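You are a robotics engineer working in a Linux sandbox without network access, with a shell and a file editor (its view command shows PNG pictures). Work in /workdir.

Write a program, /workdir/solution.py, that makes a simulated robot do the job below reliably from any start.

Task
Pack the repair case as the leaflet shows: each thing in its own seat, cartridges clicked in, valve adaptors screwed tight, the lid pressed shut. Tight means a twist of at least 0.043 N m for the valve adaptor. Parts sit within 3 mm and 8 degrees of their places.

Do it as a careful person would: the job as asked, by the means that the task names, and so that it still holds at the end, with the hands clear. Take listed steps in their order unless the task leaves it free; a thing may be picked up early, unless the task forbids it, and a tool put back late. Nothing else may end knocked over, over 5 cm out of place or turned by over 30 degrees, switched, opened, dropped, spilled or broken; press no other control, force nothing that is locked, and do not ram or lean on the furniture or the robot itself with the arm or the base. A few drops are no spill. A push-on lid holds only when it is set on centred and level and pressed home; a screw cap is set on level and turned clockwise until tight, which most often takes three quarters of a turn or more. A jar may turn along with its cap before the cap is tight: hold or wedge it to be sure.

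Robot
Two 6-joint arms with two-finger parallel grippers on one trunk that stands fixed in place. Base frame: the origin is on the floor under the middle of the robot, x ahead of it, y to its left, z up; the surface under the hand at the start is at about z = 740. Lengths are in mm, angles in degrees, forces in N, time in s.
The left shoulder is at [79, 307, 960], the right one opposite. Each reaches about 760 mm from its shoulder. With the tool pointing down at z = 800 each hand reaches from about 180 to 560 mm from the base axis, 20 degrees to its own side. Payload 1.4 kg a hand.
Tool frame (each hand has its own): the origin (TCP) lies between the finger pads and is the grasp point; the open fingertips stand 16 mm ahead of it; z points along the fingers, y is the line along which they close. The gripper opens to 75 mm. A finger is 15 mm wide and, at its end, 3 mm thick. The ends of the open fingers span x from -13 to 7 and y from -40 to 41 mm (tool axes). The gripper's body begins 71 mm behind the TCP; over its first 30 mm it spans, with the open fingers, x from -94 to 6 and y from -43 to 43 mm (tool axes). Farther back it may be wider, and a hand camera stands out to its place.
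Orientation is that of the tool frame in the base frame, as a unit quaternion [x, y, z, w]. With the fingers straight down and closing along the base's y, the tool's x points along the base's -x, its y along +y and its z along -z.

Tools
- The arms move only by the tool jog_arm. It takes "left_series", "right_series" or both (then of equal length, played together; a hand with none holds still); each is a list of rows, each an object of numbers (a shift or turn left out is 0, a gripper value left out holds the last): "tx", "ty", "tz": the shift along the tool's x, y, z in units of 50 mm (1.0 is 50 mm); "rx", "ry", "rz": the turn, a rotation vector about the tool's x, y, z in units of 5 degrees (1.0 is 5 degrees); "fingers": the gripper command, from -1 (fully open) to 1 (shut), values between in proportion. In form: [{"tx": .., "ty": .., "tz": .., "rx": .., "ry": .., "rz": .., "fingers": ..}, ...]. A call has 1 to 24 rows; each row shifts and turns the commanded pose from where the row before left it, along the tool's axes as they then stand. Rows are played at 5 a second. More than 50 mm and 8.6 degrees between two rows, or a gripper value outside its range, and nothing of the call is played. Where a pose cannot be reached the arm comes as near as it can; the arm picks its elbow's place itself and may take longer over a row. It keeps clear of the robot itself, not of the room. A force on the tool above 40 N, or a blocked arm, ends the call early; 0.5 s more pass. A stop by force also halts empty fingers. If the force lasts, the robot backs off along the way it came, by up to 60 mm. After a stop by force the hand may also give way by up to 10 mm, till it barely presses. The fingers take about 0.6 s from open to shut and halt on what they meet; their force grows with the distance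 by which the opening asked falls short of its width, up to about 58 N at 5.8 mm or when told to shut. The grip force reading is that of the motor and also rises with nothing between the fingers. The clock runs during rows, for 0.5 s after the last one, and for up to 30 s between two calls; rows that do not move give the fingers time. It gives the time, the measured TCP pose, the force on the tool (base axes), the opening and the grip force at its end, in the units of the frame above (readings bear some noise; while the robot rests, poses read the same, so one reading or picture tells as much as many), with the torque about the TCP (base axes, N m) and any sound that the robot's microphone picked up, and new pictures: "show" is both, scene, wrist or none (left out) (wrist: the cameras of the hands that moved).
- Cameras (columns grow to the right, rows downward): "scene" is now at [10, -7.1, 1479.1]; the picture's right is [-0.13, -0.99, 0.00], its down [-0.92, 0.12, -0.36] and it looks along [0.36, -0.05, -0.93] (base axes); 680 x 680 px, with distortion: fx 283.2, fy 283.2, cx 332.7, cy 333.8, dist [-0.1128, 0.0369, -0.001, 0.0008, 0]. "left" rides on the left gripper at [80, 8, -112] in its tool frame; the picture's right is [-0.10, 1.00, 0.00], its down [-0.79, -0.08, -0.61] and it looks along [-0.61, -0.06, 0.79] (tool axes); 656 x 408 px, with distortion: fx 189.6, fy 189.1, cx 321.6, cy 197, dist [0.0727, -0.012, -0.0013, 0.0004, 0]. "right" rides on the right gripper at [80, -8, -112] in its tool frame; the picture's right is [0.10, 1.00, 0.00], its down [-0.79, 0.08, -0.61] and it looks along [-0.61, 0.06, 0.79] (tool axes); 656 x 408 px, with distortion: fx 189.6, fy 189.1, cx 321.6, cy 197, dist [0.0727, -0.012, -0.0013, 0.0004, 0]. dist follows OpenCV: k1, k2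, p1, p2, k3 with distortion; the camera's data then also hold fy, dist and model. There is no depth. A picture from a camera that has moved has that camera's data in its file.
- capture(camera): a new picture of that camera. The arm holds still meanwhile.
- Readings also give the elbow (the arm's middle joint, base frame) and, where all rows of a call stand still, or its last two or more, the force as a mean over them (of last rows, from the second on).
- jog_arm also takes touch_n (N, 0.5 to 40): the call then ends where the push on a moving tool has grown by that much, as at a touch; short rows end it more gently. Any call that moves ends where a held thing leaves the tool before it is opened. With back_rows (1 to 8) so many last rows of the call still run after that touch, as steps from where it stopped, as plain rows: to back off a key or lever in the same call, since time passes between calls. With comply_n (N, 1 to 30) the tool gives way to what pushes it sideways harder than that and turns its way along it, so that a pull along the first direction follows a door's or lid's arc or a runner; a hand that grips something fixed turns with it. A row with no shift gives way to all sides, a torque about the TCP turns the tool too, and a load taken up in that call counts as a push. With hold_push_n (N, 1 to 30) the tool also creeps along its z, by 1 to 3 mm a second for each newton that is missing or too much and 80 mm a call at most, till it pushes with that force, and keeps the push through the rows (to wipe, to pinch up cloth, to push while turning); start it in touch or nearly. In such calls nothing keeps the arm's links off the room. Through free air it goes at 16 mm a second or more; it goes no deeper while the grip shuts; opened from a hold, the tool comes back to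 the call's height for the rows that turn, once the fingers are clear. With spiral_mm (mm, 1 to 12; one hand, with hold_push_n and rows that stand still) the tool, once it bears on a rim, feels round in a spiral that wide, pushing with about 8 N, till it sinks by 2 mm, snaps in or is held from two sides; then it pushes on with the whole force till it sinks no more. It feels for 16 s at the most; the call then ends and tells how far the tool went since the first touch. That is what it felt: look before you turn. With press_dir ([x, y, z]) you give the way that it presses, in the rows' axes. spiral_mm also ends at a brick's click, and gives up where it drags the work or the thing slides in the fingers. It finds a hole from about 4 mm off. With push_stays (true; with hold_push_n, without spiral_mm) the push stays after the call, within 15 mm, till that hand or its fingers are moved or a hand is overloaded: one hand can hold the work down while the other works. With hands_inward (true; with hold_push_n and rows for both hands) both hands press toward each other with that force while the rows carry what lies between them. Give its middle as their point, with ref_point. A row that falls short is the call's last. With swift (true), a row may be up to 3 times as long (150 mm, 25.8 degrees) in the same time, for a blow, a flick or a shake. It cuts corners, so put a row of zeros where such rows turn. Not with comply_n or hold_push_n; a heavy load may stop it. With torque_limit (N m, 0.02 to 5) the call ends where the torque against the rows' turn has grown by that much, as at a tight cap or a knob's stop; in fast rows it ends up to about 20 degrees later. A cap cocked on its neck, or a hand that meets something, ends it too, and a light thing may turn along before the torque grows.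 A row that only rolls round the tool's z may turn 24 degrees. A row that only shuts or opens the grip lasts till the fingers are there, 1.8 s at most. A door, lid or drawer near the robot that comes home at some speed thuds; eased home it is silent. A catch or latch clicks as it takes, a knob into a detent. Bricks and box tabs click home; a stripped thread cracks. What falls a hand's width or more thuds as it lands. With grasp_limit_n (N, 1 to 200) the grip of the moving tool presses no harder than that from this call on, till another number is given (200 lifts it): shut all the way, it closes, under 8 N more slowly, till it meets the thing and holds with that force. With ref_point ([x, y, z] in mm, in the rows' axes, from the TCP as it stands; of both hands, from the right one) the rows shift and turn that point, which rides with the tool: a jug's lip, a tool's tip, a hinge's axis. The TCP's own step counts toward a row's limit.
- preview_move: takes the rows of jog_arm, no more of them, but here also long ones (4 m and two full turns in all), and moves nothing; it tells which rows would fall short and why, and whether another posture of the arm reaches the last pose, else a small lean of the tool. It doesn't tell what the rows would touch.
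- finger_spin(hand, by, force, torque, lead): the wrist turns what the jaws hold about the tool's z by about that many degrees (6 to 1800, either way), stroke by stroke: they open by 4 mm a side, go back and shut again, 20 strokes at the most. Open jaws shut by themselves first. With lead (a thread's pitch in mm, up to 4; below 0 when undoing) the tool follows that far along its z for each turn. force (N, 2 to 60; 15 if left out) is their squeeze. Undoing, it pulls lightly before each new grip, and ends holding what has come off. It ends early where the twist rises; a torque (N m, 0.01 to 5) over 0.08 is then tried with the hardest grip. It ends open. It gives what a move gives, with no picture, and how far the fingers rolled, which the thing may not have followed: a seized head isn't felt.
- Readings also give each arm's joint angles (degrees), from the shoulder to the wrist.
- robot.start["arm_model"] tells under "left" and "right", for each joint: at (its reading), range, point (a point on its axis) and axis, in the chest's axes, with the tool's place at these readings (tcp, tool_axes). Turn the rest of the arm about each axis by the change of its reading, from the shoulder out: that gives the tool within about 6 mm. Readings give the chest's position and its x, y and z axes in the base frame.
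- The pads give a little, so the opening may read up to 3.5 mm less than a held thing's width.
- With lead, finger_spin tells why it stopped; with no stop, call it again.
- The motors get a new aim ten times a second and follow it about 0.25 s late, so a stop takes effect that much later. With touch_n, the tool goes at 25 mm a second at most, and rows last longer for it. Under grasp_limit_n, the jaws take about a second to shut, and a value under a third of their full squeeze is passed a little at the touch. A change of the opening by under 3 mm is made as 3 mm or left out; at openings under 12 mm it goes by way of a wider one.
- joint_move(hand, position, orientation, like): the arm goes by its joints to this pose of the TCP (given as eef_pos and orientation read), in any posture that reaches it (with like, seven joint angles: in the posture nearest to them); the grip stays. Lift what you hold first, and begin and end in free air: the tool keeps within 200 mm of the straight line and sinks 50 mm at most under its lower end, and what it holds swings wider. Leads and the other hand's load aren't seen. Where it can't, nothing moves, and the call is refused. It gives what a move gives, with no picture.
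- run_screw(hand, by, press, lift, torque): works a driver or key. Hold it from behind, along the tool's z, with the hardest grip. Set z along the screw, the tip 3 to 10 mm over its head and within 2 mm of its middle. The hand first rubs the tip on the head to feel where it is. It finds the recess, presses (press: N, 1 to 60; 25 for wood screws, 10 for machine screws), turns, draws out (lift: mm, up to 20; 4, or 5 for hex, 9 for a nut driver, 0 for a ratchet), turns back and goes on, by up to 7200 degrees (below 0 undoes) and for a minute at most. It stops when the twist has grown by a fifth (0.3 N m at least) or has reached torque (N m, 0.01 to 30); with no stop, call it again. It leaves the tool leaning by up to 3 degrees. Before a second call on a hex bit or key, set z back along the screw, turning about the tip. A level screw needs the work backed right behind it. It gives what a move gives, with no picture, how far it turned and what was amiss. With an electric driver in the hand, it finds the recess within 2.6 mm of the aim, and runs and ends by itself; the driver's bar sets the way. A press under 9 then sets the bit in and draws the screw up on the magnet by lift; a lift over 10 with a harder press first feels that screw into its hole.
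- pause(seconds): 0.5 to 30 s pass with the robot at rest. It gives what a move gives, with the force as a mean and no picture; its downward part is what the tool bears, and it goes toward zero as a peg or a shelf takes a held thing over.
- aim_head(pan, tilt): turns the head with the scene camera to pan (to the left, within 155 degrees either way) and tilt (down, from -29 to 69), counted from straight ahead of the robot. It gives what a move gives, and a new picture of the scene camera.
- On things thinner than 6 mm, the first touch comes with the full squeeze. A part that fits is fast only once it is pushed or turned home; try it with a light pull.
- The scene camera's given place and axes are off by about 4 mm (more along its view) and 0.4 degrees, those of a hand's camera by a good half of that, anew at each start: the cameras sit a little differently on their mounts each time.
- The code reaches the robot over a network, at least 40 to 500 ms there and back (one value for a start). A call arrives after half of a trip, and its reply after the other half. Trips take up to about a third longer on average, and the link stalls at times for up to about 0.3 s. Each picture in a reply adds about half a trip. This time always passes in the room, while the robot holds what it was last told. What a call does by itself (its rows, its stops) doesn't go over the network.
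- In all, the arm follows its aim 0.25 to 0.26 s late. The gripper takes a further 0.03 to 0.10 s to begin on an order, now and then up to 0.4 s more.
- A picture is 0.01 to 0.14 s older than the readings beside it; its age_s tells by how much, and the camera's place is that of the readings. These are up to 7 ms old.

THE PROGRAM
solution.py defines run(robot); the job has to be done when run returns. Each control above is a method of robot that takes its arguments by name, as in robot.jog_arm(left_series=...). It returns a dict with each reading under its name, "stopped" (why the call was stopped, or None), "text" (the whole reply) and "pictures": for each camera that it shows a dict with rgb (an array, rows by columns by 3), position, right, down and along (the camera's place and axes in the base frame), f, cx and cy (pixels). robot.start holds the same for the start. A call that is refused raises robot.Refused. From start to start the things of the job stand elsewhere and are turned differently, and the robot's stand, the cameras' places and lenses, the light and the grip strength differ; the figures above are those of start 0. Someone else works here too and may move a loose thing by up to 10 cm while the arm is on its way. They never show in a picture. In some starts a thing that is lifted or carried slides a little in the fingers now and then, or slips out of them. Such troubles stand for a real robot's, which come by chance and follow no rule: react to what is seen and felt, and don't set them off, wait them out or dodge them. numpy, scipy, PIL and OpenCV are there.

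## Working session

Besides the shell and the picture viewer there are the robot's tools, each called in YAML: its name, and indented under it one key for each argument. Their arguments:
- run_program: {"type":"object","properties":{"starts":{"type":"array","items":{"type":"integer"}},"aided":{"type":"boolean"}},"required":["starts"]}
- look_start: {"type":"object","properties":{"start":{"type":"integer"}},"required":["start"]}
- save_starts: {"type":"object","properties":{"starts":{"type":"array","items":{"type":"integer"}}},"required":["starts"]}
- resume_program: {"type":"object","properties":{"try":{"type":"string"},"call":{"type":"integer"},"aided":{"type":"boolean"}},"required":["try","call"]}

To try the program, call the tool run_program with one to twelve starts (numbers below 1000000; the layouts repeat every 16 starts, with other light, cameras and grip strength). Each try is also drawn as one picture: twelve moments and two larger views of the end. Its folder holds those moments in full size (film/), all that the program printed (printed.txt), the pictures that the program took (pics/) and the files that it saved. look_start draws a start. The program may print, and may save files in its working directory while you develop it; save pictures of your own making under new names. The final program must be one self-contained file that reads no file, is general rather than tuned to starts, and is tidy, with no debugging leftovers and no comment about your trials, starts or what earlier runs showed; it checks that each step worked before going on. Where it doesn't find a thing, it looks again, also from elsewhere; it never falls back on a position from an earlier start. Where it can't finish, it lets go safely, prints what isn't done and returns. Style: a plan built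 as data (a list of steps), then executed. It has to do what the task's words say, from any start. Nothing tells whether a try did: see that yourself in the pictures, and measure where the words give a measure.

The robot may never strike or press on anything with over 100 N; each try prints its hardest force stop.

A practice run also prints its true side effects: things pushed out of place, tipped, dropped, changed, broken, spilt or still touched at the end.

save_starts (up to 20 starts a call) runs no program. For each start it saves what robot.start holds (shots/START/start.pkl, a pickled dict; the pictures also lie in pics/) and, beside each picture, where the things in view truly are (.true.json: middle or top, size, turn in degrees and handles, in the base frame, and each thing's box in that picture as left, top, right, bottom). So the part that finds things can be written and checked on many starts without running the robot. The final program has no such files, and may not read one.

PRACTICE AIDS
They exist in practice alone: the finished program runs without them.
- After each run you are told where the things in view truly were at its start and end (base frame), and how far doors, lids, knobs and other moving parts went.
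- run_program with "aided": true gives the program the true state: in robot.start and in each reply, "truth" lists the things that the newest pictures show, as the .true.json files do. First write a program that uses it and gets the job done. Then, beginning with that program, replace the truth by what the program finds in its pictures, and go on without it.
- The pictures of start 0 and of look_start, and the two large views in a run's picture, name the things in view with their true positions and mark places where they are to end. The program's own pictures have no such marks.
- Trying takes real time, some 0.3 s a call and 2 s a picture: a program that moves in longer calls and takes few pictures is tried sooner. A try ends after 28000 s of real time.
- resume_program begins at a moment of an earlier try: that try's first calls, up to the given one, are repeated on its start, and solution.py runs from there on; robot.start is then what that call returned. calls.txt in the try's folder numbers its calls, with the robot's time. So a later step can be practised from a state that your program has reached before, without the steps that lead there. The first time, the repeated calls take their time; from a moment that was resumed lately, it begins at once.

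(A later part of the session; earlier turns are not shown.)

```bash
cd /workdir; cat src/m_hands.py | tail -n +261; cat src/n_plan.py
```

```text
        thing.pose = arm.load.pose(arm.tool) if thing.seat is None else self.bench.case @ thing.seat
        arm.open_to(arm.opening + more)
        arm.load = None
        arm.glide(shift(z=HOVER) @ arm.tool, 2.5)
        return thing

    def set_down(self, arm, tool, rest):
        """Stand the held thing on the bench, from a tool pose that leaves it resting as given."""
        load, thing = arm.load, arm.load.thing
        held = np.vstack([carry(inverse(load.grasp), thing.kind.outline), finger_spots(arm.opening)])
        tool = shift(z=-lowest(tool, held)) @ tool
        self.travel(arm, arm.raised(tool, 18))
        arm.touch_down(load.foot, lowest(arm.tool, held))
        self.check(arm)
        arm.correct(shift(z=-lowest(arm.tool, held)))
        self.let_go(arm, 18)
        lying = lean_of(rest) > 45
        turn = 0.0 if thing.kind.spins == ROUND and not lying else wrapped(yaw_of(thing.pose, 2 * lying) - yaw_of(rest, 2 * lying))
        centre = carry(rest, thing.kind.centre)
        thing.pose = shift(*thing.centre[:2]) @ turn_z(turn) @ shift(*-centre[:2]) @ rest

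    def gaps(self, arm):
        """How high the corners of the held thing's underside are over the rim of its seat."""
        kind = arm.load.thing.kind
        return carry(arm.load.pose(arm.tool), kind.underside)[:, 2] - BENCH_Z - kind.seats[0][2, 3] - kind.rim

    def still_held(self, arm, picture, leeway):
        """Whether the held thing sits in the fingers as it was measured. The lid sags in them, so its handle is measured anew."""
        load = arm.load
        mark("held", side=arm.side, kind=load.thing.kind.name, found=load.pose(arm.tool), camera=picture.camera, case=self.bench.case,
             likeness=load.imprint.likeness(picture))
        if load.thing.kind is not LID:
            return load.imprint.fits(picture, leeway)
        guess = arm.tool @ inverse(load.measured_grasp)
        found, score = measured(picture, LID.mesh, guess, [2, 0.05, 3.5, 0.02, 1.2, 0.02], (2.5, *FINE), guess[:3, :3])
        mark("lid", score=score * 100, change=to_six(inverse(guess) @ found)[[0, 2, 4]])
        load.grasp = inverse(found) @ arm.tool
        return score > 0.6

    def line_up(self, arm, entry):
        """Bring the held thing to where the shoulder alone takes it to a pose in the case. Tells whether it has stayed in the fingers as it was."""
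        load, kind, leans = arm.load, arm.load.thing.kind, any(arm.load.thing.kind.lean)
        for _ in range(8):
            if not self.still_held(arm, self.sight_case(arm), int(leans)):
                return False
            target = self.bench.case @ entry
            heading = None if kind.spins == ROUND else yaw_of(target @ load.grasp, 1)
            change = arm.change_to(load.foot, target[:3, 3], heading)
            landing = inverse(target) @ load.pose(arm.tool_at(arm.joints + change))
            uneven = np.abs(landing[2, :2]) @ kind.size[:2] > max(2.5, kind.size[0] / 45) or lean_of(landing) > 3
            rough = uneven or not 1.5 < self.gaps(arm).min() < 20 or np.abs(change[3:5]).max() > 2.5
            mark("over", gap=self.gaps(arm).min(), change=change * [1, 1, 1, 4.2, 2.9, 1], lean=lean_of(landing), rough=rough)
            if rough:
                self.check(arm, arm.glide(arm.raised(target @ load.grasp, 10), 2.5))
            elif arm.trim(load.foot, target[:3, 3], heading, 0.7 if leans else 0.4) < (2.5 if leans else 1.2):
                return True
        raise Trouble(f"the {kind.name} cannot be brought over its seat")

    def way_in(self, arm, seat):
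        """The seat, turned as suits the arm best, and the corner of it that a long thing enters first."""
        load, kind, terrain = arm.load, arm.load.thing.kind, self.bench.terrain(arm.load.thing)
        place, spins = self.bench.case @ seat, turn_z(np.array(kind.spins))
        cost = seat_costs(arm, kind, place, load.grasp, terrain, leeway=2.5)
        if kind is ADAPTOR:
            cost -= np.minimum(stroke_steps(arm, place @ spins @ load.grasp, terrain), 10) / 2
        if np.isinf(cost).all():
            raise Trouble(f"the {kind.name} cannot get to its seat as it is held")
        seat = seat @ spins[cost.argmin()]
        corners = np.array([[1, 1, 0], [1, -1, 0], [-1, 1, 0], [-1, -1, 0]]) * any(kind.lean)
        tools = self.bench.case @ seat @ np.array([leaning(kind, corner, *kind.lean) for corner in corners]) @ load.grasp
        turn, joints = (self.bench.case @ seat)[:3, :3], arm.solve(tools)
        rises = [arm.wrist_turns(angles, load.spot(corner), turn @ corner)[1] for angles, corner in zip(joints, corners)]
        trembling = (np.maximum(60 - joints[:, 2], 0) / 12) ** 2
        return seat, corners[np.argmin(np.minimum(strain(arm, tools, terrain), 50) + trembling + 6 * np.abs(np.add(rises, 0.1)))]

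    def lean_in(self, arm, seat, corner):
        """Dip the held thing's low corner into its seat, shove it against the two walls there, and lay the thing down from there."""
        load, kind = arm.load, arm.load.thing.kind
        spot, turn = load.spot(corner), (self.bench.case @ seat)[:3, :3]
        rise = arm.wrist_turns(arm.joints, spot, (ENTRY_MARGIN + 0.5) * turn @ corner)[1]
        dip = np.clip(kind.rim / 2 + rise, 0.4 * kind.rim, 0.75 * kind.rim)
        self.check(arm, arm.sink(spot, self.gaps(arm).min() + dip))
        arm.trim(spot, carry(arm.tool, spot) - [0, 0, self.gaps(arm).min() + dip], aside=4, high=kind.rim / 5, tries=3)
        before, depth = carry(arm.tool, spot), -self.gaps(arm).min()
        self.check(arm, arm.shove(spot, (ENTRY_MARGIN + 4) * turn @ corner))
        mark("shoved", depth=depth, went=(carry(arm.tool, spot) - before) @ turn * (corner + [0, 0, 1]),
             past=(carry(inverse(self.bench.case @ seat), carry(arm.tool, spot)) * corner - kind.size / 2)[:2], corner=corner[:2])
        place = shift(*carry(arm.tool, spot)[:2], BENCH_Z + seat[2, 3]) @ turn_z(yaw_of(load.pose(arm.tool))) @ pose(-corner * kind.size / 2)
        leans = [(along, 1) for along in np.linspace(1, 0, 5)] + [(0, across) for across in np.linspace(0.9, 0, 10)]
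        tools = place @ np.array([leaning(kind, corner, *each) for each in np.multiply(leans, kind.lean)]) @ load.grasp
        self.check(arm, arm.follow(arm.solve(tools), firmly=True, bearing=(load.foot, 0.8 * turn @ corner - [0, 0, 3])))

    def insert(self, arm, seat, presses=()):
        """Bring the held thing over its seat by the hand's camera and lower it in, then press harder and harder till it snaps."""
        bench, load, kind = self.bench, arm.load, arm.load.thing.kind
        corner = None
        for offset in SEARCH:
            arriving = corner is None
            if arriving:
                seat, corner = self.way_in(arm, seat)
            entry = shift(z=kind.rim) @ seat @ shift(*offset)
            if corner.any():
                entry = entry @ pose(-ENTRY_MARGIN * corner - [0, 0, 1]) @ turn_z(75 * sum(offset) / kind.size[0]) @ leaning(kind, corner, *kind.lean)
            if arriving:
                self.travel(arm, arm.raised(bench.case @ entry @ load.grasp, 30 if kind is LID else 15))
            if self.line_up(arm, entry):
                if corner.any():
                    self.lean_in(arm, seat, corner)
                else:
                    first = min(kind.rim, 4.5)
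                    self.check(arm, arm.sink(load.foot, self.gaps(arm).min() + first, kind.rim - first + 1, firmly=True))
                picture = self.sight_case(arm)
                unmoved, gaps = self.still_held(arm, picture, 1), self.gaps(arm)
                mark("sunk", elbow=arm.joints[2], lean=lean_of(arm.tool @ DOWN), gaps=[gaps.min(), gaps.max()], off=to_six(inverse(bench.case @ seat) @ load.pose(arm.tool)))
                entered = gaps.mean() < -2 if kind is LID else gaps.max() < -0.55 * kind.rim and (unmoved or kind.grip > 20)
                if entered and (not presses or any(arm.press(PINCH, force) for force in presses)):
                    load.thing.seat = seat
                    return
                if unmoved and abs(gaps.min()) < 2.5 and not corner.any():
                    ray = load.thing.centre - picture.camera[:3, 3]
                    load.grasp = inverse(pose(-gaps.min() * ray / ray[2]) @ load.pose(arm.tool)) @ arm.tool
                arm.sink(load.foot, min(self.gaps(arm).min(), 0) - (18 if corner.any() else 11))
                if unmoved:
                    continue
            self.travel(arm, load.measured_at)
            self.sight_load(arm, slipped=True)
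            corner = None
        raise Trouble(f"the {kind.name} does not go into its seat")

    def sight_packed(self, arm, thing):
        """How far a packed thing is from its seat, in a hand's picture, and how well it shows there."""
        picture = self.sight_case(arm).without(self.bench.meshes(thing), 0)
        found, score = measured(picture, thing.kind.mesh, thing.pose, [3, 3, 3, 0.05, 0.05, 0.01], FINE, backdrop=self.backdrop(picture))
        mark("packed", side=arm.side, kind=thing.kind.name, camera=picture.camera, tool=arm.tool, case=self.bench.case, found=found, score=score, off=(inverse(thing.pose) @ found)[:3, 3])
        return norm((found - thing.pose)[:3, 3]), score

    def close_on_case(self, arm, grasp, opening, force):
        """Close the fingers on something that is fast to the case, at a tool pose in the case's frame."""
        arm.open_to(opening)
        self.travel(arm, shift(z=24) @ self.bench.case @ grasp, 34)
        for _ in range(3):
            self.sight_case(arm)
            goal = carry(self.bench.case @ grasp, PINCH)
            if norm((carry(arm.tool, PINCH) - goal)[:2]) < 4.5:
                break
            self.check(arm, arm.glide(shift(z=22) @ self.bench.case @ grasp))
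        self.check(arm, arm.glide(self.bench.case @ grasp, 3))
        arm.trim(PINCH, goal, aside=2.2, high=1.8, tries=3)
        arm.shut(force)
        mark("closed", opening=arm.opening, off=carry(arm.tool, PINCH) - goal)

    def draw_back(self, arm, height=HOVER):
        """Open the fingers a little and lift them clear."""
        arm.open_to(arm.opening + 9)
        arm.glide(shift(z=height) @ arm.tool, 3)

    def drag_case(self, arm, grasp, goal):
        """Pinch the case's wall and slide the case to a goal."""
        bench = self.bench
        self.close_on_case(arm, grasp, 15, 45)
        if not 0.3 < arm.opening < 6:
            raise Trouble("the fingers missed the case's wall")
        for legs in range(math.ceil(norm((goal - bench.case)[:3, 3]) / 80), 0, -1):
            end = between(bench.case, goal, 1 / legs)
            way = (end - bench.case)[:3, 3]
            self.check(arm, arm.glide(end @ grasp, 6, bearing=(inverse(grasp)[:3, 3], CASE_FRICTION * way / (norm(way) + 3))))
            heading = turn_z(yaw_of(arm.tool @ inverse(grasp)))
            bench.move_case(shift(*carry(arm.tool, PINCH)[:2], BENCH_Z) @ heading @ shift(*-carry(grasp, PINCH)[:2]))
            mark("dragged", short=to_six(inverse(bench.case) @ end)[[0, 1, 5]])
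            self.sight_case(arm)
        self.draw_back(arm)

    def draw_in(self, pull, thing):
        """Set a fingertip on a thing and slide it along. Tells whether it was where it was thought."""
        arm, before = pull.arm, thing.centre
        arm.open_to(FULL_OPENING)
        self.travel(arm, pose(-0.25 * (pull.tool[:3, 2] * [100, 100, 0] - [0, 0, 160])) @ pull.tool)
        sightings = [self.sight_thing(arm, thing, True)]
        if norm(thing.centre - before) > 35:
            return False
        for height in (16, 9):
            self.check(arm, arm.glide(arm.raised(pose(thing.centre - before) @ pull.tool, height)))
            sightings.append(self.sight_thing(arm, thing, False))
            centre = meeting_point(sightings, thing.centre[2], 6, thing.kind.span)
            rise = np.array([0, 0, thing.centre[2] - centre[2]])
            arm.correct(pose(rise))
            sightings = [(eye + rise, point + rise) for eye, point in sightings]
            thing.pose = pose(centre + rise - thing.centre) @ thing.pose
            mark("pin", rise=rise[2], joints=arm.joints)
        goal = carry(pose(thing.centre - before) @ pull.tool, pull.tip)
        arm.trim(pull.tip, goal, aside=1.5)
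        arm.touch_down(pull.tip, carry(arm.tool, pull.tip)[2] - goal[2])
        mark("rest", off=carry(arm.tool, pull.tip) - goal, side=arm.side, kind=thing.kind.name, camera=arm.look().camera, found=thing.pose, score=1)
        arm.glide(pose(pull.way) @ arm.tool, 4, bearing=(pull.tip, [0, 0, -5]))
        thing.pose = pose(pull.way) @ thing.pose
        mark("pulled", off=carry(arm.tool, pull.tip) - goal - pull.way, side=arm.side, kind=thing.kind.name, camera=arm.look().camera, found=thing.pose, score=1)
        arm.glide(shift(z=HOVER) @ arm.tool)
        return True

    def twist(self, arm, thing, angle):
        """Turn the held adaptor clockwise. Tells whether the twist has grown to that of a tight one."""
        spot, before = carry(inverse(arm.tool), thing.pose[:3, 3]) * [1, 0, 1], yaw_of(arm.tool)
        axis, angles = pose(carry(arm.tool, spot)), np.linspace(0, angle, 1 + math.ceil(angle / 6))[1:]
        tools = shift(z=-THREAD_PITCH * angles / 360) @ axis @ turn_z(-angles) @ inverse(axis) @ arm.tool
        played = arm.follow(arm.solve(tools), bearing=(spot, [0, 0, -1.5]), torque_limit=TIGHT_TWIST)
        thing.turns += ((before - yaw_of(arm.tool) + 30) % 360 - 30) / 360
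        mark("twist", turns=thing.turns, stopped=str(arm.reply["stopped"])[:45], tips=arm.tip_height, moment=arm.reply[arm.side + "_moment"][2] * 100)
        return not played and "torque grew" in str(arm.reply["stopped"])

    def screw_tight(self, thing):
        """Turn an adaptor on its stud, stroke by stroke, till its twist has grown at two strokes running."""
        spins, stops = turn_z(np.array(ROUND)), 0
        while stops < 2:
            terrain, holder = self.bench.terrain(thing), next((arm for arm in self.arms if arm.load), None)
            if holder:
                axis = pose(thing.centre)
                arm, holder.load = holder, None
                arm.relax()
                steps = stroke_steps(arm, axis @ spins @ inverse(axis) @ arm.tool, terrain)[0]
            else:
                tips = ADAPTOR.tips + 1 - THREAD_PITCH * min(thing.turns, 4)
                grasps = thing.seat @ shift(z=tips + 15) @ spins @ DOWN @ shift(-PINCH[0])
                runs = np.array([stroke_steps(arm, self.bench.case @ grasps, terrain) for arm in self.arms])
                which, start = np.unravel_index(runs.argmax(), runs.shape)
                arm, steps = self.arms[which], runs.max()
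                if steps < 2:
                    raise Trouble("no hand has room to turn the valve adaptor")
                self.close_on_case(arm, grasps[start], ADAPTOR.width + 9, 25)
            if not 0.7 * ADAPTOR.width < arm.opening < ADAPTOR.width + 2:
                raise Trouble("the fingers missed the valve adaptor on its stud")
            stops = (stops + 1) * (steps > 0 and self.twist(arm, thing, steps * ROUND[1]))
            self.draw_back(arm, 14)
            if thing.turns > MOST_TURNS:
                raise Trouble("the valve adaptor does not get tight")
        if thing.turns < FEWEST_TURNS:
            raise Trouble("the valve adaptor jams on its stud")
        return arm


# ---------------------------------------------------------------- the job

ATTEMPTS = 6
PRESSES = (12, 20, 27, 33, 38)


class Packer:
    """The steps of the job, each of which may be begun again after a trouble."""

    def __init__(self, robot):
        self.hands = Hands(robot)
        self.bench, self.arms = self.hands.bench, self.hands.arms
        self.shunned, self.last_grasp = [], None

    def look_round(self):
        picture = self.hands.head_picture()
        self.bench.survey(picture)
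        self.bench.update(picture)
        self.hands.calibrate()
        self.hands.seek(self.bench.missing())

    def bring_case_near(self):
        bench, goal = self.bench, place_for_case(self.bench)
        way = np.vstack([carry(between(bench.case, goal, share), CASE_SPOTS * [1.05, 1.08, 1]) for share in np.linspace(0.2, 1, 5)])
        mark("goal", change=to_six(inverse(bench.case) @ goal)[[0, 1, 5]], place=goal[:2, 3])
        for _ in range(4):
            if norm(to_six(inverse(bench.case) @ goal) * [1, 1, 1, 1, 1, 2.5]) < 18:
                return
            self.clear(way, None, goal)
            self.hands.drag_case(*plan_drag(self.arms, bench, goal))
        raise Trouble("the case does not come near")

    def clear(self, points, spared, case):
        """Move the things aside that are in the way of some points."""
        for _ in range(12):
            things = [thing for thing in self.bench.in_the_way(points) if thing is not spared]
            if not things:
                return
            moves = [(self.plan(thing, case @ thing.kind.seats[0], kept_free=points), thing) for thing in things]
            move, thing = min(moves, key=lambda each: each[0].cost if each[0] else np.inf)
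            if move is None:
                self.draw_near(thing, spared)
            else:
                self.make(move, thing)
        raise Trouble("things stay in the way")

    def plan(self, thing, place, kept_free=(), terrain=None):
        """A thing's next move toward a place, or aside if some points are to be kept free."""
        bench = self.bench
        terrain = terrain or bench.terrain(thing)
        seating = seating_costs(self.arms, thing.kind, place, Terrain(bench.fixtures, []) if len(kept_free) else terrain)
        spots = bench.free_spots(thing, terrain, place[:3, 3], kept_free)
        return plan_move(self.arms, thing, place, seating, terrain, spots, self.shunned, aside=len(kept_free) > 0)

    def make(self, move, thing):
        """Make a move. Tells whether the thing is now held, ready for its seat."""
        mark("plan", kind=thing.kind.name, cost=move.cost, side=move.arm.side, direct=move.leave is None, tilt=lean_of(move.take @ DOWN))
        self.last_grasp = move.arm, move.take
        taken = self.hands.take(move.arm, thing, move.take, finely=move.leave is None)
        if taken and move.leave is not None:
            self.hands.set_down(move.arm, move.leave, move.rest)
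        return move.arm.load is not None

    def draw_near(self, thing, spared=None):
        """Slide a thing that no hand can take toward where one can."""
        pulls = [pull for pull in (plan_pull(arm, self.bench, thing) for arm in self.arms) if pull]
        if not pulls:
            raise Trouble(f"the {thing.kind.name} is out of reach")
        pull = min(pulls, key=lambda each: each.cost)
        mark("pull", kind=thing.kind.name, cost=pull.cost, side=pull.arm.side, tilt=lean_of(pull.tool @ DOWN), way=pull.way[:2], elbow=pull.arm.solve(pull.tool)[2])
        if spared is None:
            self.clear(pull.sweep(thing), thing, self.bench.case)
        if self.hands.draw_in(pull, thing):
            self.bench.update(self.hands.head_picture())

    def make_way(self, thing, place):
        """Deal with what keeps a thing from its seat: the case's place, its neighbours or its own place."""
        bench = self.bench
        bare = bench.terrain(*bench.loose())
        if np.isinf(seating_costs(self.arms, thing.kind, place, bare)).all():
            return self.bring_case_near()
        move = self.plan(thing, place, terrain=bare)
        points = carry(move.take, np.vstack([BODY_SPOTS, finger_spots(thing.kind.width + 12)])) if move else ()
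        if move and any(other is not thing for other in bench.in_the_way(points)):
            return self.clear(points, thing, bench.case)
        return self.draw_near(thing)

    def fetch(self, kind, seat):
        """Get a thing of a kind into a hand, held as its seat asks. Returns the arm."""
        bench = self.bench
        for _ in range(12):
            if not bench.loose(kind):
                raise Trouble(f"the {kind.name} does not show")
            moves = [(self.plan(thing, bench.case @ seat), thing) for thing in bench.loose(kind)]
            move, thing = min(moves, key=lambda each: each[0].cost if each[0] else 1000 + reaches(each[1].centre).min())
            if move is None:
                self.make_way(thing, bench.case @ seat)
            elif self.make(move, thing):
                return move.arm
        raise Trouble(f"the {kind.name} does not come to hand")

    def packed(self, kind, seat):
        return next((thing for thing in self.bench.things
                     if thing.kind is kind and thing.seat is not None and norm((thing.seat - seat)[:2, 3]) < 1), None)

    def lay(self, name, number, presses=()):
        kind = KINDS[name]
        if not self.packed(kind, kind.seats[number]):
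            arm = self.fetch(kind, kind.seats[number])
            self.hands.insert(arm, kind.seats[number], presses)
            self.hands.sight_packed(arm, self.hands.let_go(arm))

    def click_in(self, name, number):
        self.lay(name, number, PRESSES)

    def screw_on(self, name, number):
        kind, seat = KINDS[name], KINDS[name].seats[number]
        if not self.packed(kind, seat):
            self.hands.insert(self.fetch(kind, seat), seat)
        thing = self.packed(kind, seat)
        self.hands.sight_packed(self.hands.screw_tight(thing), thing)

    def stand_clear(self):
        self.hands.head_picture()

    def let_go_safely(self):
        """Put what a hand holds back where it lay, and open the hands."""
        for arm in self.arms:
            load = arm.load
            if load and load.thing.seat is None and arm.opening > 0.6 * load.opening:
                try:
                    self.hands.set_down(arm, load.origin @ load.grasp, load.origin)
                except Trouble as trouble:
                    print(f"While putting back the {load.thing.kind.name}: {trouble}")
            arm.load = None
            if not arm.parked:
                self.hands.draw_back(arm)

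    def recover(self, step):
        """Free the hands, and see anew where things are."""
        self.shunned += [self.last_grasp] * bool(self.last_grasp)
        self.let_go_safely()
        for arm in self.arms:
            arm.local_frames.clear()
        if step.action is not Packer.look_round:
            picture = self.hands.head_picture()
            self.bench.follow_case(picture)
            self.bench.update(picture)
            self.hands.seek([kind for kind in self.bench.missing()])

    def carry_out(self, step):
        """Do a step, beginning again after each trouble. Tells whether it got done."""
        self.shunned, self.last_grasp = [], None
        mark("begin", kind=step.text)
        for attempt in range(ATTEMPTS):
            try:
                if attempt:
                    self.recover(step)
                step.action(self, *step.arguments)
                return True
            except Trouble as trouble:
                mark("trouble", why=str(trouble))
                print(f"{step.text}: {trouble}")
        return False


@dataclass
class Step:
    text: str
    action: object
    arguments: tuple = ()


def steps_for(verb, action, *names):
    """One step for each seat of the named kinds."""
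    return [Step(f"{verb} {name}" + f" {number + 1}" * (len(KINDS[name].seats) > 1), action, (name, number))
            for name in names for number in range(len(KINDS[name].seats))]


PLAN = [
    Step("look round", Packer.look_round),
    Step("bring the case near", Packer.bring_case_near),
    *steps_for("lay in", Packer.lay, "green lever", "yellow lever", "blue lever"),
    *steps_for("click in", Packer.click_in, "cartridge"),
    *steps_for("lay in", Packer.lay, "spoke key", "patch tin", "rim tape", "brake pad"),
    *steps_for("screw on", Packer.screw_on, "valve adaptor"),
    *steps_for("stand in", Packer.lay, "lamp cell", "inflator head", "chalk", "glue pot"),
    *steps_for("press on", Packer.click_in, "lid"),
    Step("stand clear", Packer.stand_clear),
]


def run(robot):
    packer = Packer(robot)
    for number, step in enumerate(PLAN):
        if not packer.carry_out(step):
            packer.let_go_safely()
            print("Not done: " + ", ".join(left.text for left in PLAN[number:]))
            return
    print("The case is packed and shut.")
```

```bash
cd /workdir; cat src/h_arm.py src/i_room.py
```

```text
# ---------------------------------------------------------------- the arms

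FINGER = loft([(z, back, front, 0.3, thick) for z, back, front, thick in (
    (15, -5.3, 2, 1.1), (12.5, -7.2, 6.8, 2), (3.9, -15.2, 5.5, 4.8), (-9, -24, 5, 7.2),
    (-26, -35, 6, 12.8), (-46, -50, 6, 21.6), (-59, -59, 7, 24))], (50, 50, 50), 8)
PALM = joined([box((-94, 12), (-64, 64), (-104, -57), BLACK, 12), box((-80, -6), (-36, 36), (-190, -104), BLACK, 12)])
FULL_OPENING = 75.0
PINCH = np.array([-1.0, 0.0, 7.5])
SHOULDER, ROLL = 1, 5
SHOULDER_ALONE = np.eye(6)[SHOULDER]
TRAIL = {1: np.array([0.5, 1.4, 0.7, 0.85, 0.85, 0.83]), -1: np.array([0.5, 2.1, 1.08, 0.98, 0.8, 0.83])}
TRAIL_GROWTH = {1: 0.9, -1: 2.4}
ROW_GRAIN = np.array([0.1, 0.1, 0.1, 0.01, 0.01, 0.01])
FIRM_PUSH = 7.0
KICK_GAIN = np.array([1.5, 1.5, 1.5, 2.7, 2.8, 2.6])
USUAL_PLAY = np.array([0.25, 0.0, 0.0, 0.2, 0.2, 0.1])
STIFFNESS = np.array([80.0, 80.0, 80.0, 10.0, 10.0, 10.0])


def fingers_mesh(opening):
    one = FINGER.moved(shift(y=opening / 2))
    return joined([one, one.moved(np.diag([1.0, -1, 1, 1]))])


class Arm:
    """One arm. `joints` are its true angles as far as they are known; `motors` are the readings it was told to reach."""

    def __init__(self, robot, side):
        self.robot, self.side = robot, side
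        self.offsets, self.slack, self.play = np.zeros(6), np.zeros(6), USUAL_PLAY
        self.chest, self.frame, self.local_frames = np.eye(4), np.eye(4), []
        self.load, self.parked = None, False
        self.readings = read_joints(side, robot.start)
        self.lose_step()
        self.mount = inverse(tool_pose(side, self.readings)) @ Picture(robot.start["pictures"][side]).camera
        self.note(robot.start)

    @property
    def joints(self):
        return self.readings + self.slack + self.offsets

    @property
    def tool(self):
        return self.tool_at(self.joints)

    @property
    def tip_height(self):
        return lowest(self.tool, finger_spots(self.opening))

    def tool_at(self, joints):
        return self.frame @ tool_pose(self.side, joints)

    def solve(self, tools):
        return joints_for(self.side, inverse(self.frame) @ tools)

    def correct(self, change):
        """Take in that the hand, hereabouts, truly is elsewhere by a change of pose."""
        self.frame = change @ self.frame
        self.local_frames.insert(0, (self.tool[:2, 3], self.frame))

    def recall_frame(self, place):
        """Use the correction that was last made near a place, if there is one."""
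        self.frame = next((frame for spot, frame in self.local_frames if norm(spot - place[:2]) < 110), self.chest)

    def note(self, reply):
        readings = read_joints(self.side, reply)
        self.slack = np.clip(self.slack + self.readings - readings, -self.play / 2, self.play / 2)
        self.readings, self.opening, self.reply = readings, reply[self.side + "_width"], reply
        return reply

    def call(self, control, **arguments):
        try:
            return self.note(getattr(self.robot, control)(**arguments))
        except self.robot.Refused as refusal:
            raise Trouble(f"the robot refused {control}: {refusal}") from refusal

    def lose_step(self):
        self.motors, self.aim, self.in_step = self.readings, tool_pose(self.side, self.readings), False

    def regain_step(self):
        """Give the motors a known aim again. The hand has to be in free air."""
        if not self.in_step:
            angles = np.clip(self.readings, JOINT_RANGE[0] + 1, JOINT_RANGE[1] - 1)
            aim = tool_pose(self.side, angles)
            self.call("joint_move", hand=self.side, position=aim[:3, 3].tolist(), like=np.insert(angles, 2, 0).tolist(),
                      orientation=Rotation.from_matrix(aim[:3, :3]).as_quat().tolist())
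            self.motors, self.aim, self.in_step = angles, aim, True

    def jog(self, rows, **options):
        reply = self.call("jog_arm", **{self.side + "_series": rows}, **options)
        if reply["stopped"] or any(words in reply["text"] for words in ("out of reach", "would meet")):
            self.lose_step()
            return False
        return True

    def send(self, aims, moving=True, **options):
        """Take the aim of the moving joints through true angles, one set a row. Tells whether all were played.

        The aim also bears the weight of what is held. The robot rounds each row, so the rows are rounded here.
        """
        aims = np.where(moving, np.clip(np.asarray(aims) - self.offsets, *JOINT_RANGE), self.motors)
        self.motors, rows = aims[-1], []
        if self.load:
            aims = aims + [self.bend(angles + self.offsets, self.load.foot, [0, 0, self.load.thing.kind.weight]) for angles in aims]
        for target in tool_pose(self.side, aims):
            whole = to_six(inverse(self.aim) @ target)
            for left in range(math.ceil(max(norm(whole[:3]) / 48, norm(whole[3:]) / 8.3, 0.1)), 0, -1):
                step = np.rint(to_six(inverse(self.aim) @ target) / left / ROW_GRAIN) * ROW_GRAIN
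                rows.append(dict(zip(("tx", "ty", "tz", "rx", "ry", "rz"), (step / [50, 50, 50, 5, 5, 5]).tolist())))
                self.aim = self.aim @ from_six(step)
        return all(self.jog(rows[first:first + 24], **options) for first in range(0, len(rows), 24))

    def relax(self):
        """Stop pushing down on whatever is touched."""
        rest = self.joints - self.slack
        self.send([rest - 0.55 * self.friction(rest, -np.ones(6)) * SHOULDER_ALONE] * 2 + [rest])

    def friction(self, joints, ways):
        """How far the aim has to run ahead of joints that move the given ways. The shoulder's friction grows with the reach."""
        reach = norm((tool_pose(self.side, joints) @ [-44, 0, -120, 1])[..., :2] - arm_base(self.side)[:2]) / 440 - 1
        return np.where(ways > 0, *(TRAIL[way] + np.multiply.outer(reach, TRAIL_GROWTH[way] * SHOULDER_ALONE) for way in (1, -1)))

    def bend(self, joints, point, force):
        """How far the aim has to lie beyond the joints for a point of the tool to push with a force, in the base frame's axes."""
        return leverage(self.side, joints, point)[:3].T @ force * np.degrees(1) ** 2 / 1000 / STIFFNESS

    def follow(self, path, firmly=False, bearing=None, **options):
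        """Move the joints along a path with the aim ahead by their friction, then let the aim rest on its end.

        On the way it may bear on something, with a point and a force. Firmly, the shoulder ends with a push on what is in the way.
        """
        path = np.asarray(path)
        steps = np.diff(np.vstack([self.joints, path]), axis=0)
        ways = np.sign(steps) * (np.abs(steps) > 0.004)
        ends = path + ways * self.play / 2
        aims = ends + ways * self.friction(path, ways) + (np.array([self.bend(joints, *bearing) for joints in path]) if bearing else 0)
        push = SHOULDER_ALONE * self.bend(path[-1], PINCH, [0, 0, -FIRM_PUSH])
        last = aims[-1] + np.outer([0.5, 1, 1, 1] if firmly else [0, 0], push)
        return self.send([*aims, *last, ends[-1]], ways.any(0) | bool(bearing) | (firmly * SHOULDER_ALONE > 0), **options)

    def glide(self, goal, pace=4.0, **options):
        """Move the tool straight to a pose, by about `pace` mm a row."""
        start = self.tool
        whole = to_six(inverse(start) @ goal)
        count = max(5, math.ceil(max(norm(whole[:3]), 4 * norm(whole[3:])) / pace))
        shares = np.linspace(0, 1, count + 1)[1:]
        return self.follow(self.solve(np.array([between(start, goal, share * (1.6 - 0.6 * share)) for share in shares])), **options)

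    def nudge(self, change, extra):
        """Turn some joints by a little, each with a short kick that frees it from its friction. Tells which have stuck."""
        ways, before = np.sign(change), self.readings
        wanted = np.abs(change + self.slack + ways * self.play / 2)
        kick = self.friction(before, ways) + 0.2 + extra + np.minimum(KICK_GAIN * wanted, wanted + 1.6)
        self.send(before + self.offsets + ways * [kick, wanted], ways != 0)
        return ways * (self.readings - before) < 0.3 * wanted * np.abs(ways)

    def change_to(self, point, goal, yaw=None):
        """The turns of the shoulder and the wrist that bring a point of the tool to a place, and the tool to a heading."""
        change, count = np.zeros(6), 3 if yaw is None else 4
        used, wanted = [SHOULDER, 3, 4, ROLL][:count], [0, 1, 2, 5][:count]
        for _ in range(3):
            tool = self.tool_at(self.joints + change)
            miss = np.append(goal - carry(tool, point), wrapped((yaw or 0) - yaw_of(tool, 1)))[:count]
            slope = leverage(self.side, self.joints + change, point)[np.ix_(wanted, used)]
            change[used] += np.linalg.solve(slope.T @ slope + 0.02 * np.eye(count), slope.T @ miss)
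        return change

    def trim(self, point, goal, yaw=None, aside=0.4, high=np.inf, tries=6):
        """Set the wrist so that the shoulder alone would take a point of the tool to a place; the shoulder
        follows if the point is farther than `high` from it. Returns how far aside it was aimed at first."""
        levers, misses, extra = norm(leverage(self.side, self.joints, point)[:3].T), [], np.zeros(6)
        margins = np.array([np.inf, high / levers[SHOULDER], np.inf, aside / levers[3], aside / levers[4], 0.25 * aside + 0.1])
        for _ in range(tries):
            change = self.change_to(point, goal, yaw)
            misses.append(norm((change * np.maximum(levers, 1))[3:]))
            change = np.clip(change, -3, 3) * (np.abs(change) > margins)
            if not change.any():
                break
            extra = np.where(self.nudge(change, extra), extra + 0.25, extra / 2)
        return misses[0]

    def sink(self, point, gap, depth=0.0, firmly=False):
        """Lower a point of the tool by `gap` with the shoulder alone, then straight on by `depth`."""
        slope = leverage(self.side, self.joints, point)
        first, second = SHOULDER_ALONE * -gap / slope[2, SHOULDER], np.zeros(6)
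        second[[SHOULDER, 3, 4]] = np.linalg.solve(slope[:3, [SHOULDER, 3, 4]], [0, 0, -depth])
        second *= np.abs(second) > 0.15
        shares = np.linspace(0, 1, 5)[1:, None]
        return self.follow(self.joints + np.vstack([first * shares] + [first + second * shares] * bool(depth)), firmly)

    def wrist_turns(self, joints, point, way):
        """The turns of the wrist alone that move a point of the tool sideways, and how far it rises with them."""
        slope = leverage(self.side, joints, point)[:, 3:]
        turns = np.linalg.solve(slope[[0, 1, 5]], [*way[:2], 0])
        return np.array([0, 0, 0, *turns]), slope[2] @ turns

    def shove(self, point, way):
        """Move a point of the tool sideways with the wrist alone, which gives way to what it meets."""
        return self.follow(self.joints + np.outer(np.linspace(0.2, 1, 5), self.wrist_turns(self.joints, point, way)[0]))

    def raised(self, tool, gap):
        """The pose from which the shoulder alone lowers the tool by `gap`, to the given pose."""
        joints = self.solve(tool)
        return self.tool_at(joints + SHOULDER_ALONE * gap / leverage(self.side, joints)[2, SHOULDER])

    def touch_down(self, point, gap):
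        """Lower a point of the tool till the hand rests on something, about `gap` below. Tells whether it does."""
        for stroke in (max(gap, 1), 1, 1):
            before = carry(self.tool, point)[2]
            self.sink(point, stroke, firmly=True)
            if before - carry(self.tool, point)[2] < stroke + 4:
                self.relax()
                return True
        return False

    def press(self, point, force, rows=4):
        """Push down with a point of the tool and let off again. Tells whether something snapped."""
        bend = self.bend(self.joints, point, [0, 0, -force])
        self.send(self.joints - self.slack + np.outer(np.minimum(np.arange(1, rows + 3) / rows, 1), bend))
        told, start = self.reply["text"], self.joints - self.slack
        self.send([start + bend / 2, start, start])
        return "snap" in told or "click" in told

    def open_to(self, opening):
        if abs(opening - self.opening) > 2:
            self.jog([{"fingers": float(np.clip(1 - 2 * opening / FULL_OPENING, -1, 1))}])

    def shut(self, force):
        self.jog([{"fingers": 1.0}] + [{"tx": 0.0}] * 3, grasp_limit_n=force)

    def look(self, with_fingers=False):
        """A picture from the hand's camera, with the hand itself blanked out."""
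        self.jog([{"tx": 0.0}], show="wrist")
        picture = Picture(self.reply["pictures"][self.side])
        picture.camera = self.tool @ self.mount
        parts = [PALM] if with_fingers else [PALM, fingers_mesh(self.opening)]
        return picture.without([part.moved(self.tool) for part in parts], 1)
# ---------------------------------------------------------------- room to move

MAP_CORNER, MAP_SHAPE = np.array([-100, -1000]), (2000, 1200)
DECK = box((-100, 150), (-432, 432), (BENCH_Z, 895), BLACK, 40)
CAMERA_BOX = box((-15, 15), (-22, 22), (-23, 1), BLACK, 10).moved(shift(80, 0, -112) @ turn_y(-37.6))


def spots_on(mesh, spacing):
    """Points that cover a mesh about evenly."""
    points = np.concatenate([mesh.corners(), mesh.quads.mean(1), ((mesh.quads + np.roll(mesh.quads, 1, 1)) / 2).reshape(-1, 3)])
    return points[np.unique(np.rint(points / spacing), axis=0, return_index=True)[1]]


BODY_SPOTS = spots_on(joined([box((-94, 8), (-48, 48), (-101, -69), BLACK, 12), box((-86, -2), (-60, 60), (-190, -101), BLACK, 12),
                              CAMERA_BOX]), 20)
FINGER_SPOTS = np.vstack([spots_on(FINGER.only(FINGER.quads[..., 2].min(1) > 0), 2.5), spots_on(FINGER, 10)]) + [0, 0, 1]


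def finger_spots(opening):
    one = carry(shift(y=np.asarray(opening) / 2), FINGER_SPOTS)
    return np.concatenate([one, one * [1, -1, 1]], -2)


def lowest(frame, points):
    """How high the lowest of some points is over the bench."""
    return carry(frame, points)[..., 2].min(-1) - BENCH_Z


def on_map(image, points):
    """A map's values under points of the base frame."""
    columns, rows = np.moveaxis(np.clip(points[..., :2] - MAP_CORNER + 0.5, 0, np.array(MAP_SHAPE[::-1]) - 1).astype(int), -1, 0)
    return image[rows, columns]


class Terrain:
    """How high things stand over the bench, widened by a small and by a large margin."""

    def __init__(self, fixtures, meshes):
        heights = fixtures.copy()
        for mesh in meshes:
            stamp(heights, mesh, MAP_CORNER, base=BENCH_Z)
        self.tight, self.loose = (cv2.dilate(heights, np.ones((size, size), np.uint8)) for size in (3, 25))

    def room(self, points, tight=False):
        """The least height of each set of points over what is under them."""
        return (points[..., 2] - BENCH_Z - on_map(self.tight if tight else self.loose, points)).min(-1)


def paced(side, corners, pace):
    """Joint angles through the given ones, spaced for about `pace` mm a row."""
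    tools = tool_pose(side, corners)
    lengths = np.maximum(norm(np.diff(tools[:, :3, 3], axis=0)), 4 * np.abs(np.diff(corners, axis=0)).max(1)) + 1e-6
    marks = np.concatenate([[0], np.cumsum(lengths)])
    shares = np.linspace(0, 1, 4 + math.ceil(marks[-1] / pace))[1:]
    eased = shares - np.sin(2 * np.pi * shares) / (2 * np.pi) * min(0.7, 0.2 + 4 / len(shares))
    return np.column_stack([np.interp(eased * marks[-1], marks, angles) for angles in corners.T])


def route(arm, goal, spots, terrain, margin=22.0):
    """Joint angles up, across and down to a tool pose, as low as is safe, or None."""
    start = arm.tool
    for level in np.arange(min(start[2, 3], goal[2, 3]), 1120, 12):
        rise, fall = (shift(z=np.linspace(0, max(level - end[2, 3], 0), 8)) @ end for end in (start, goal))
        across = arm.tool_at(np.linspace(arm.solve(rise[-1]), arm.solve(fall[-1]), 48))
        across[:, 2, 3] = np.linspace(rise[-1, 2, 3], fall[-1, 2, 3], 48)
        joints = np.clip(arm.solve(np.concatenate([rise, across, fall[::-1]])), JOINT_RANGE[0] + 2, JOINT_RANGE[1] - 2)
        if terrain.room(carry(arm.tool_at(joints[7:-7]), spots)).min() > margin:
            return joints
    return None


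def parking(side):
    return shift(170, -520 * SIGNS[side], 1010) @ turn_z(-50 * SIGNS[side]) @ DOWN
```

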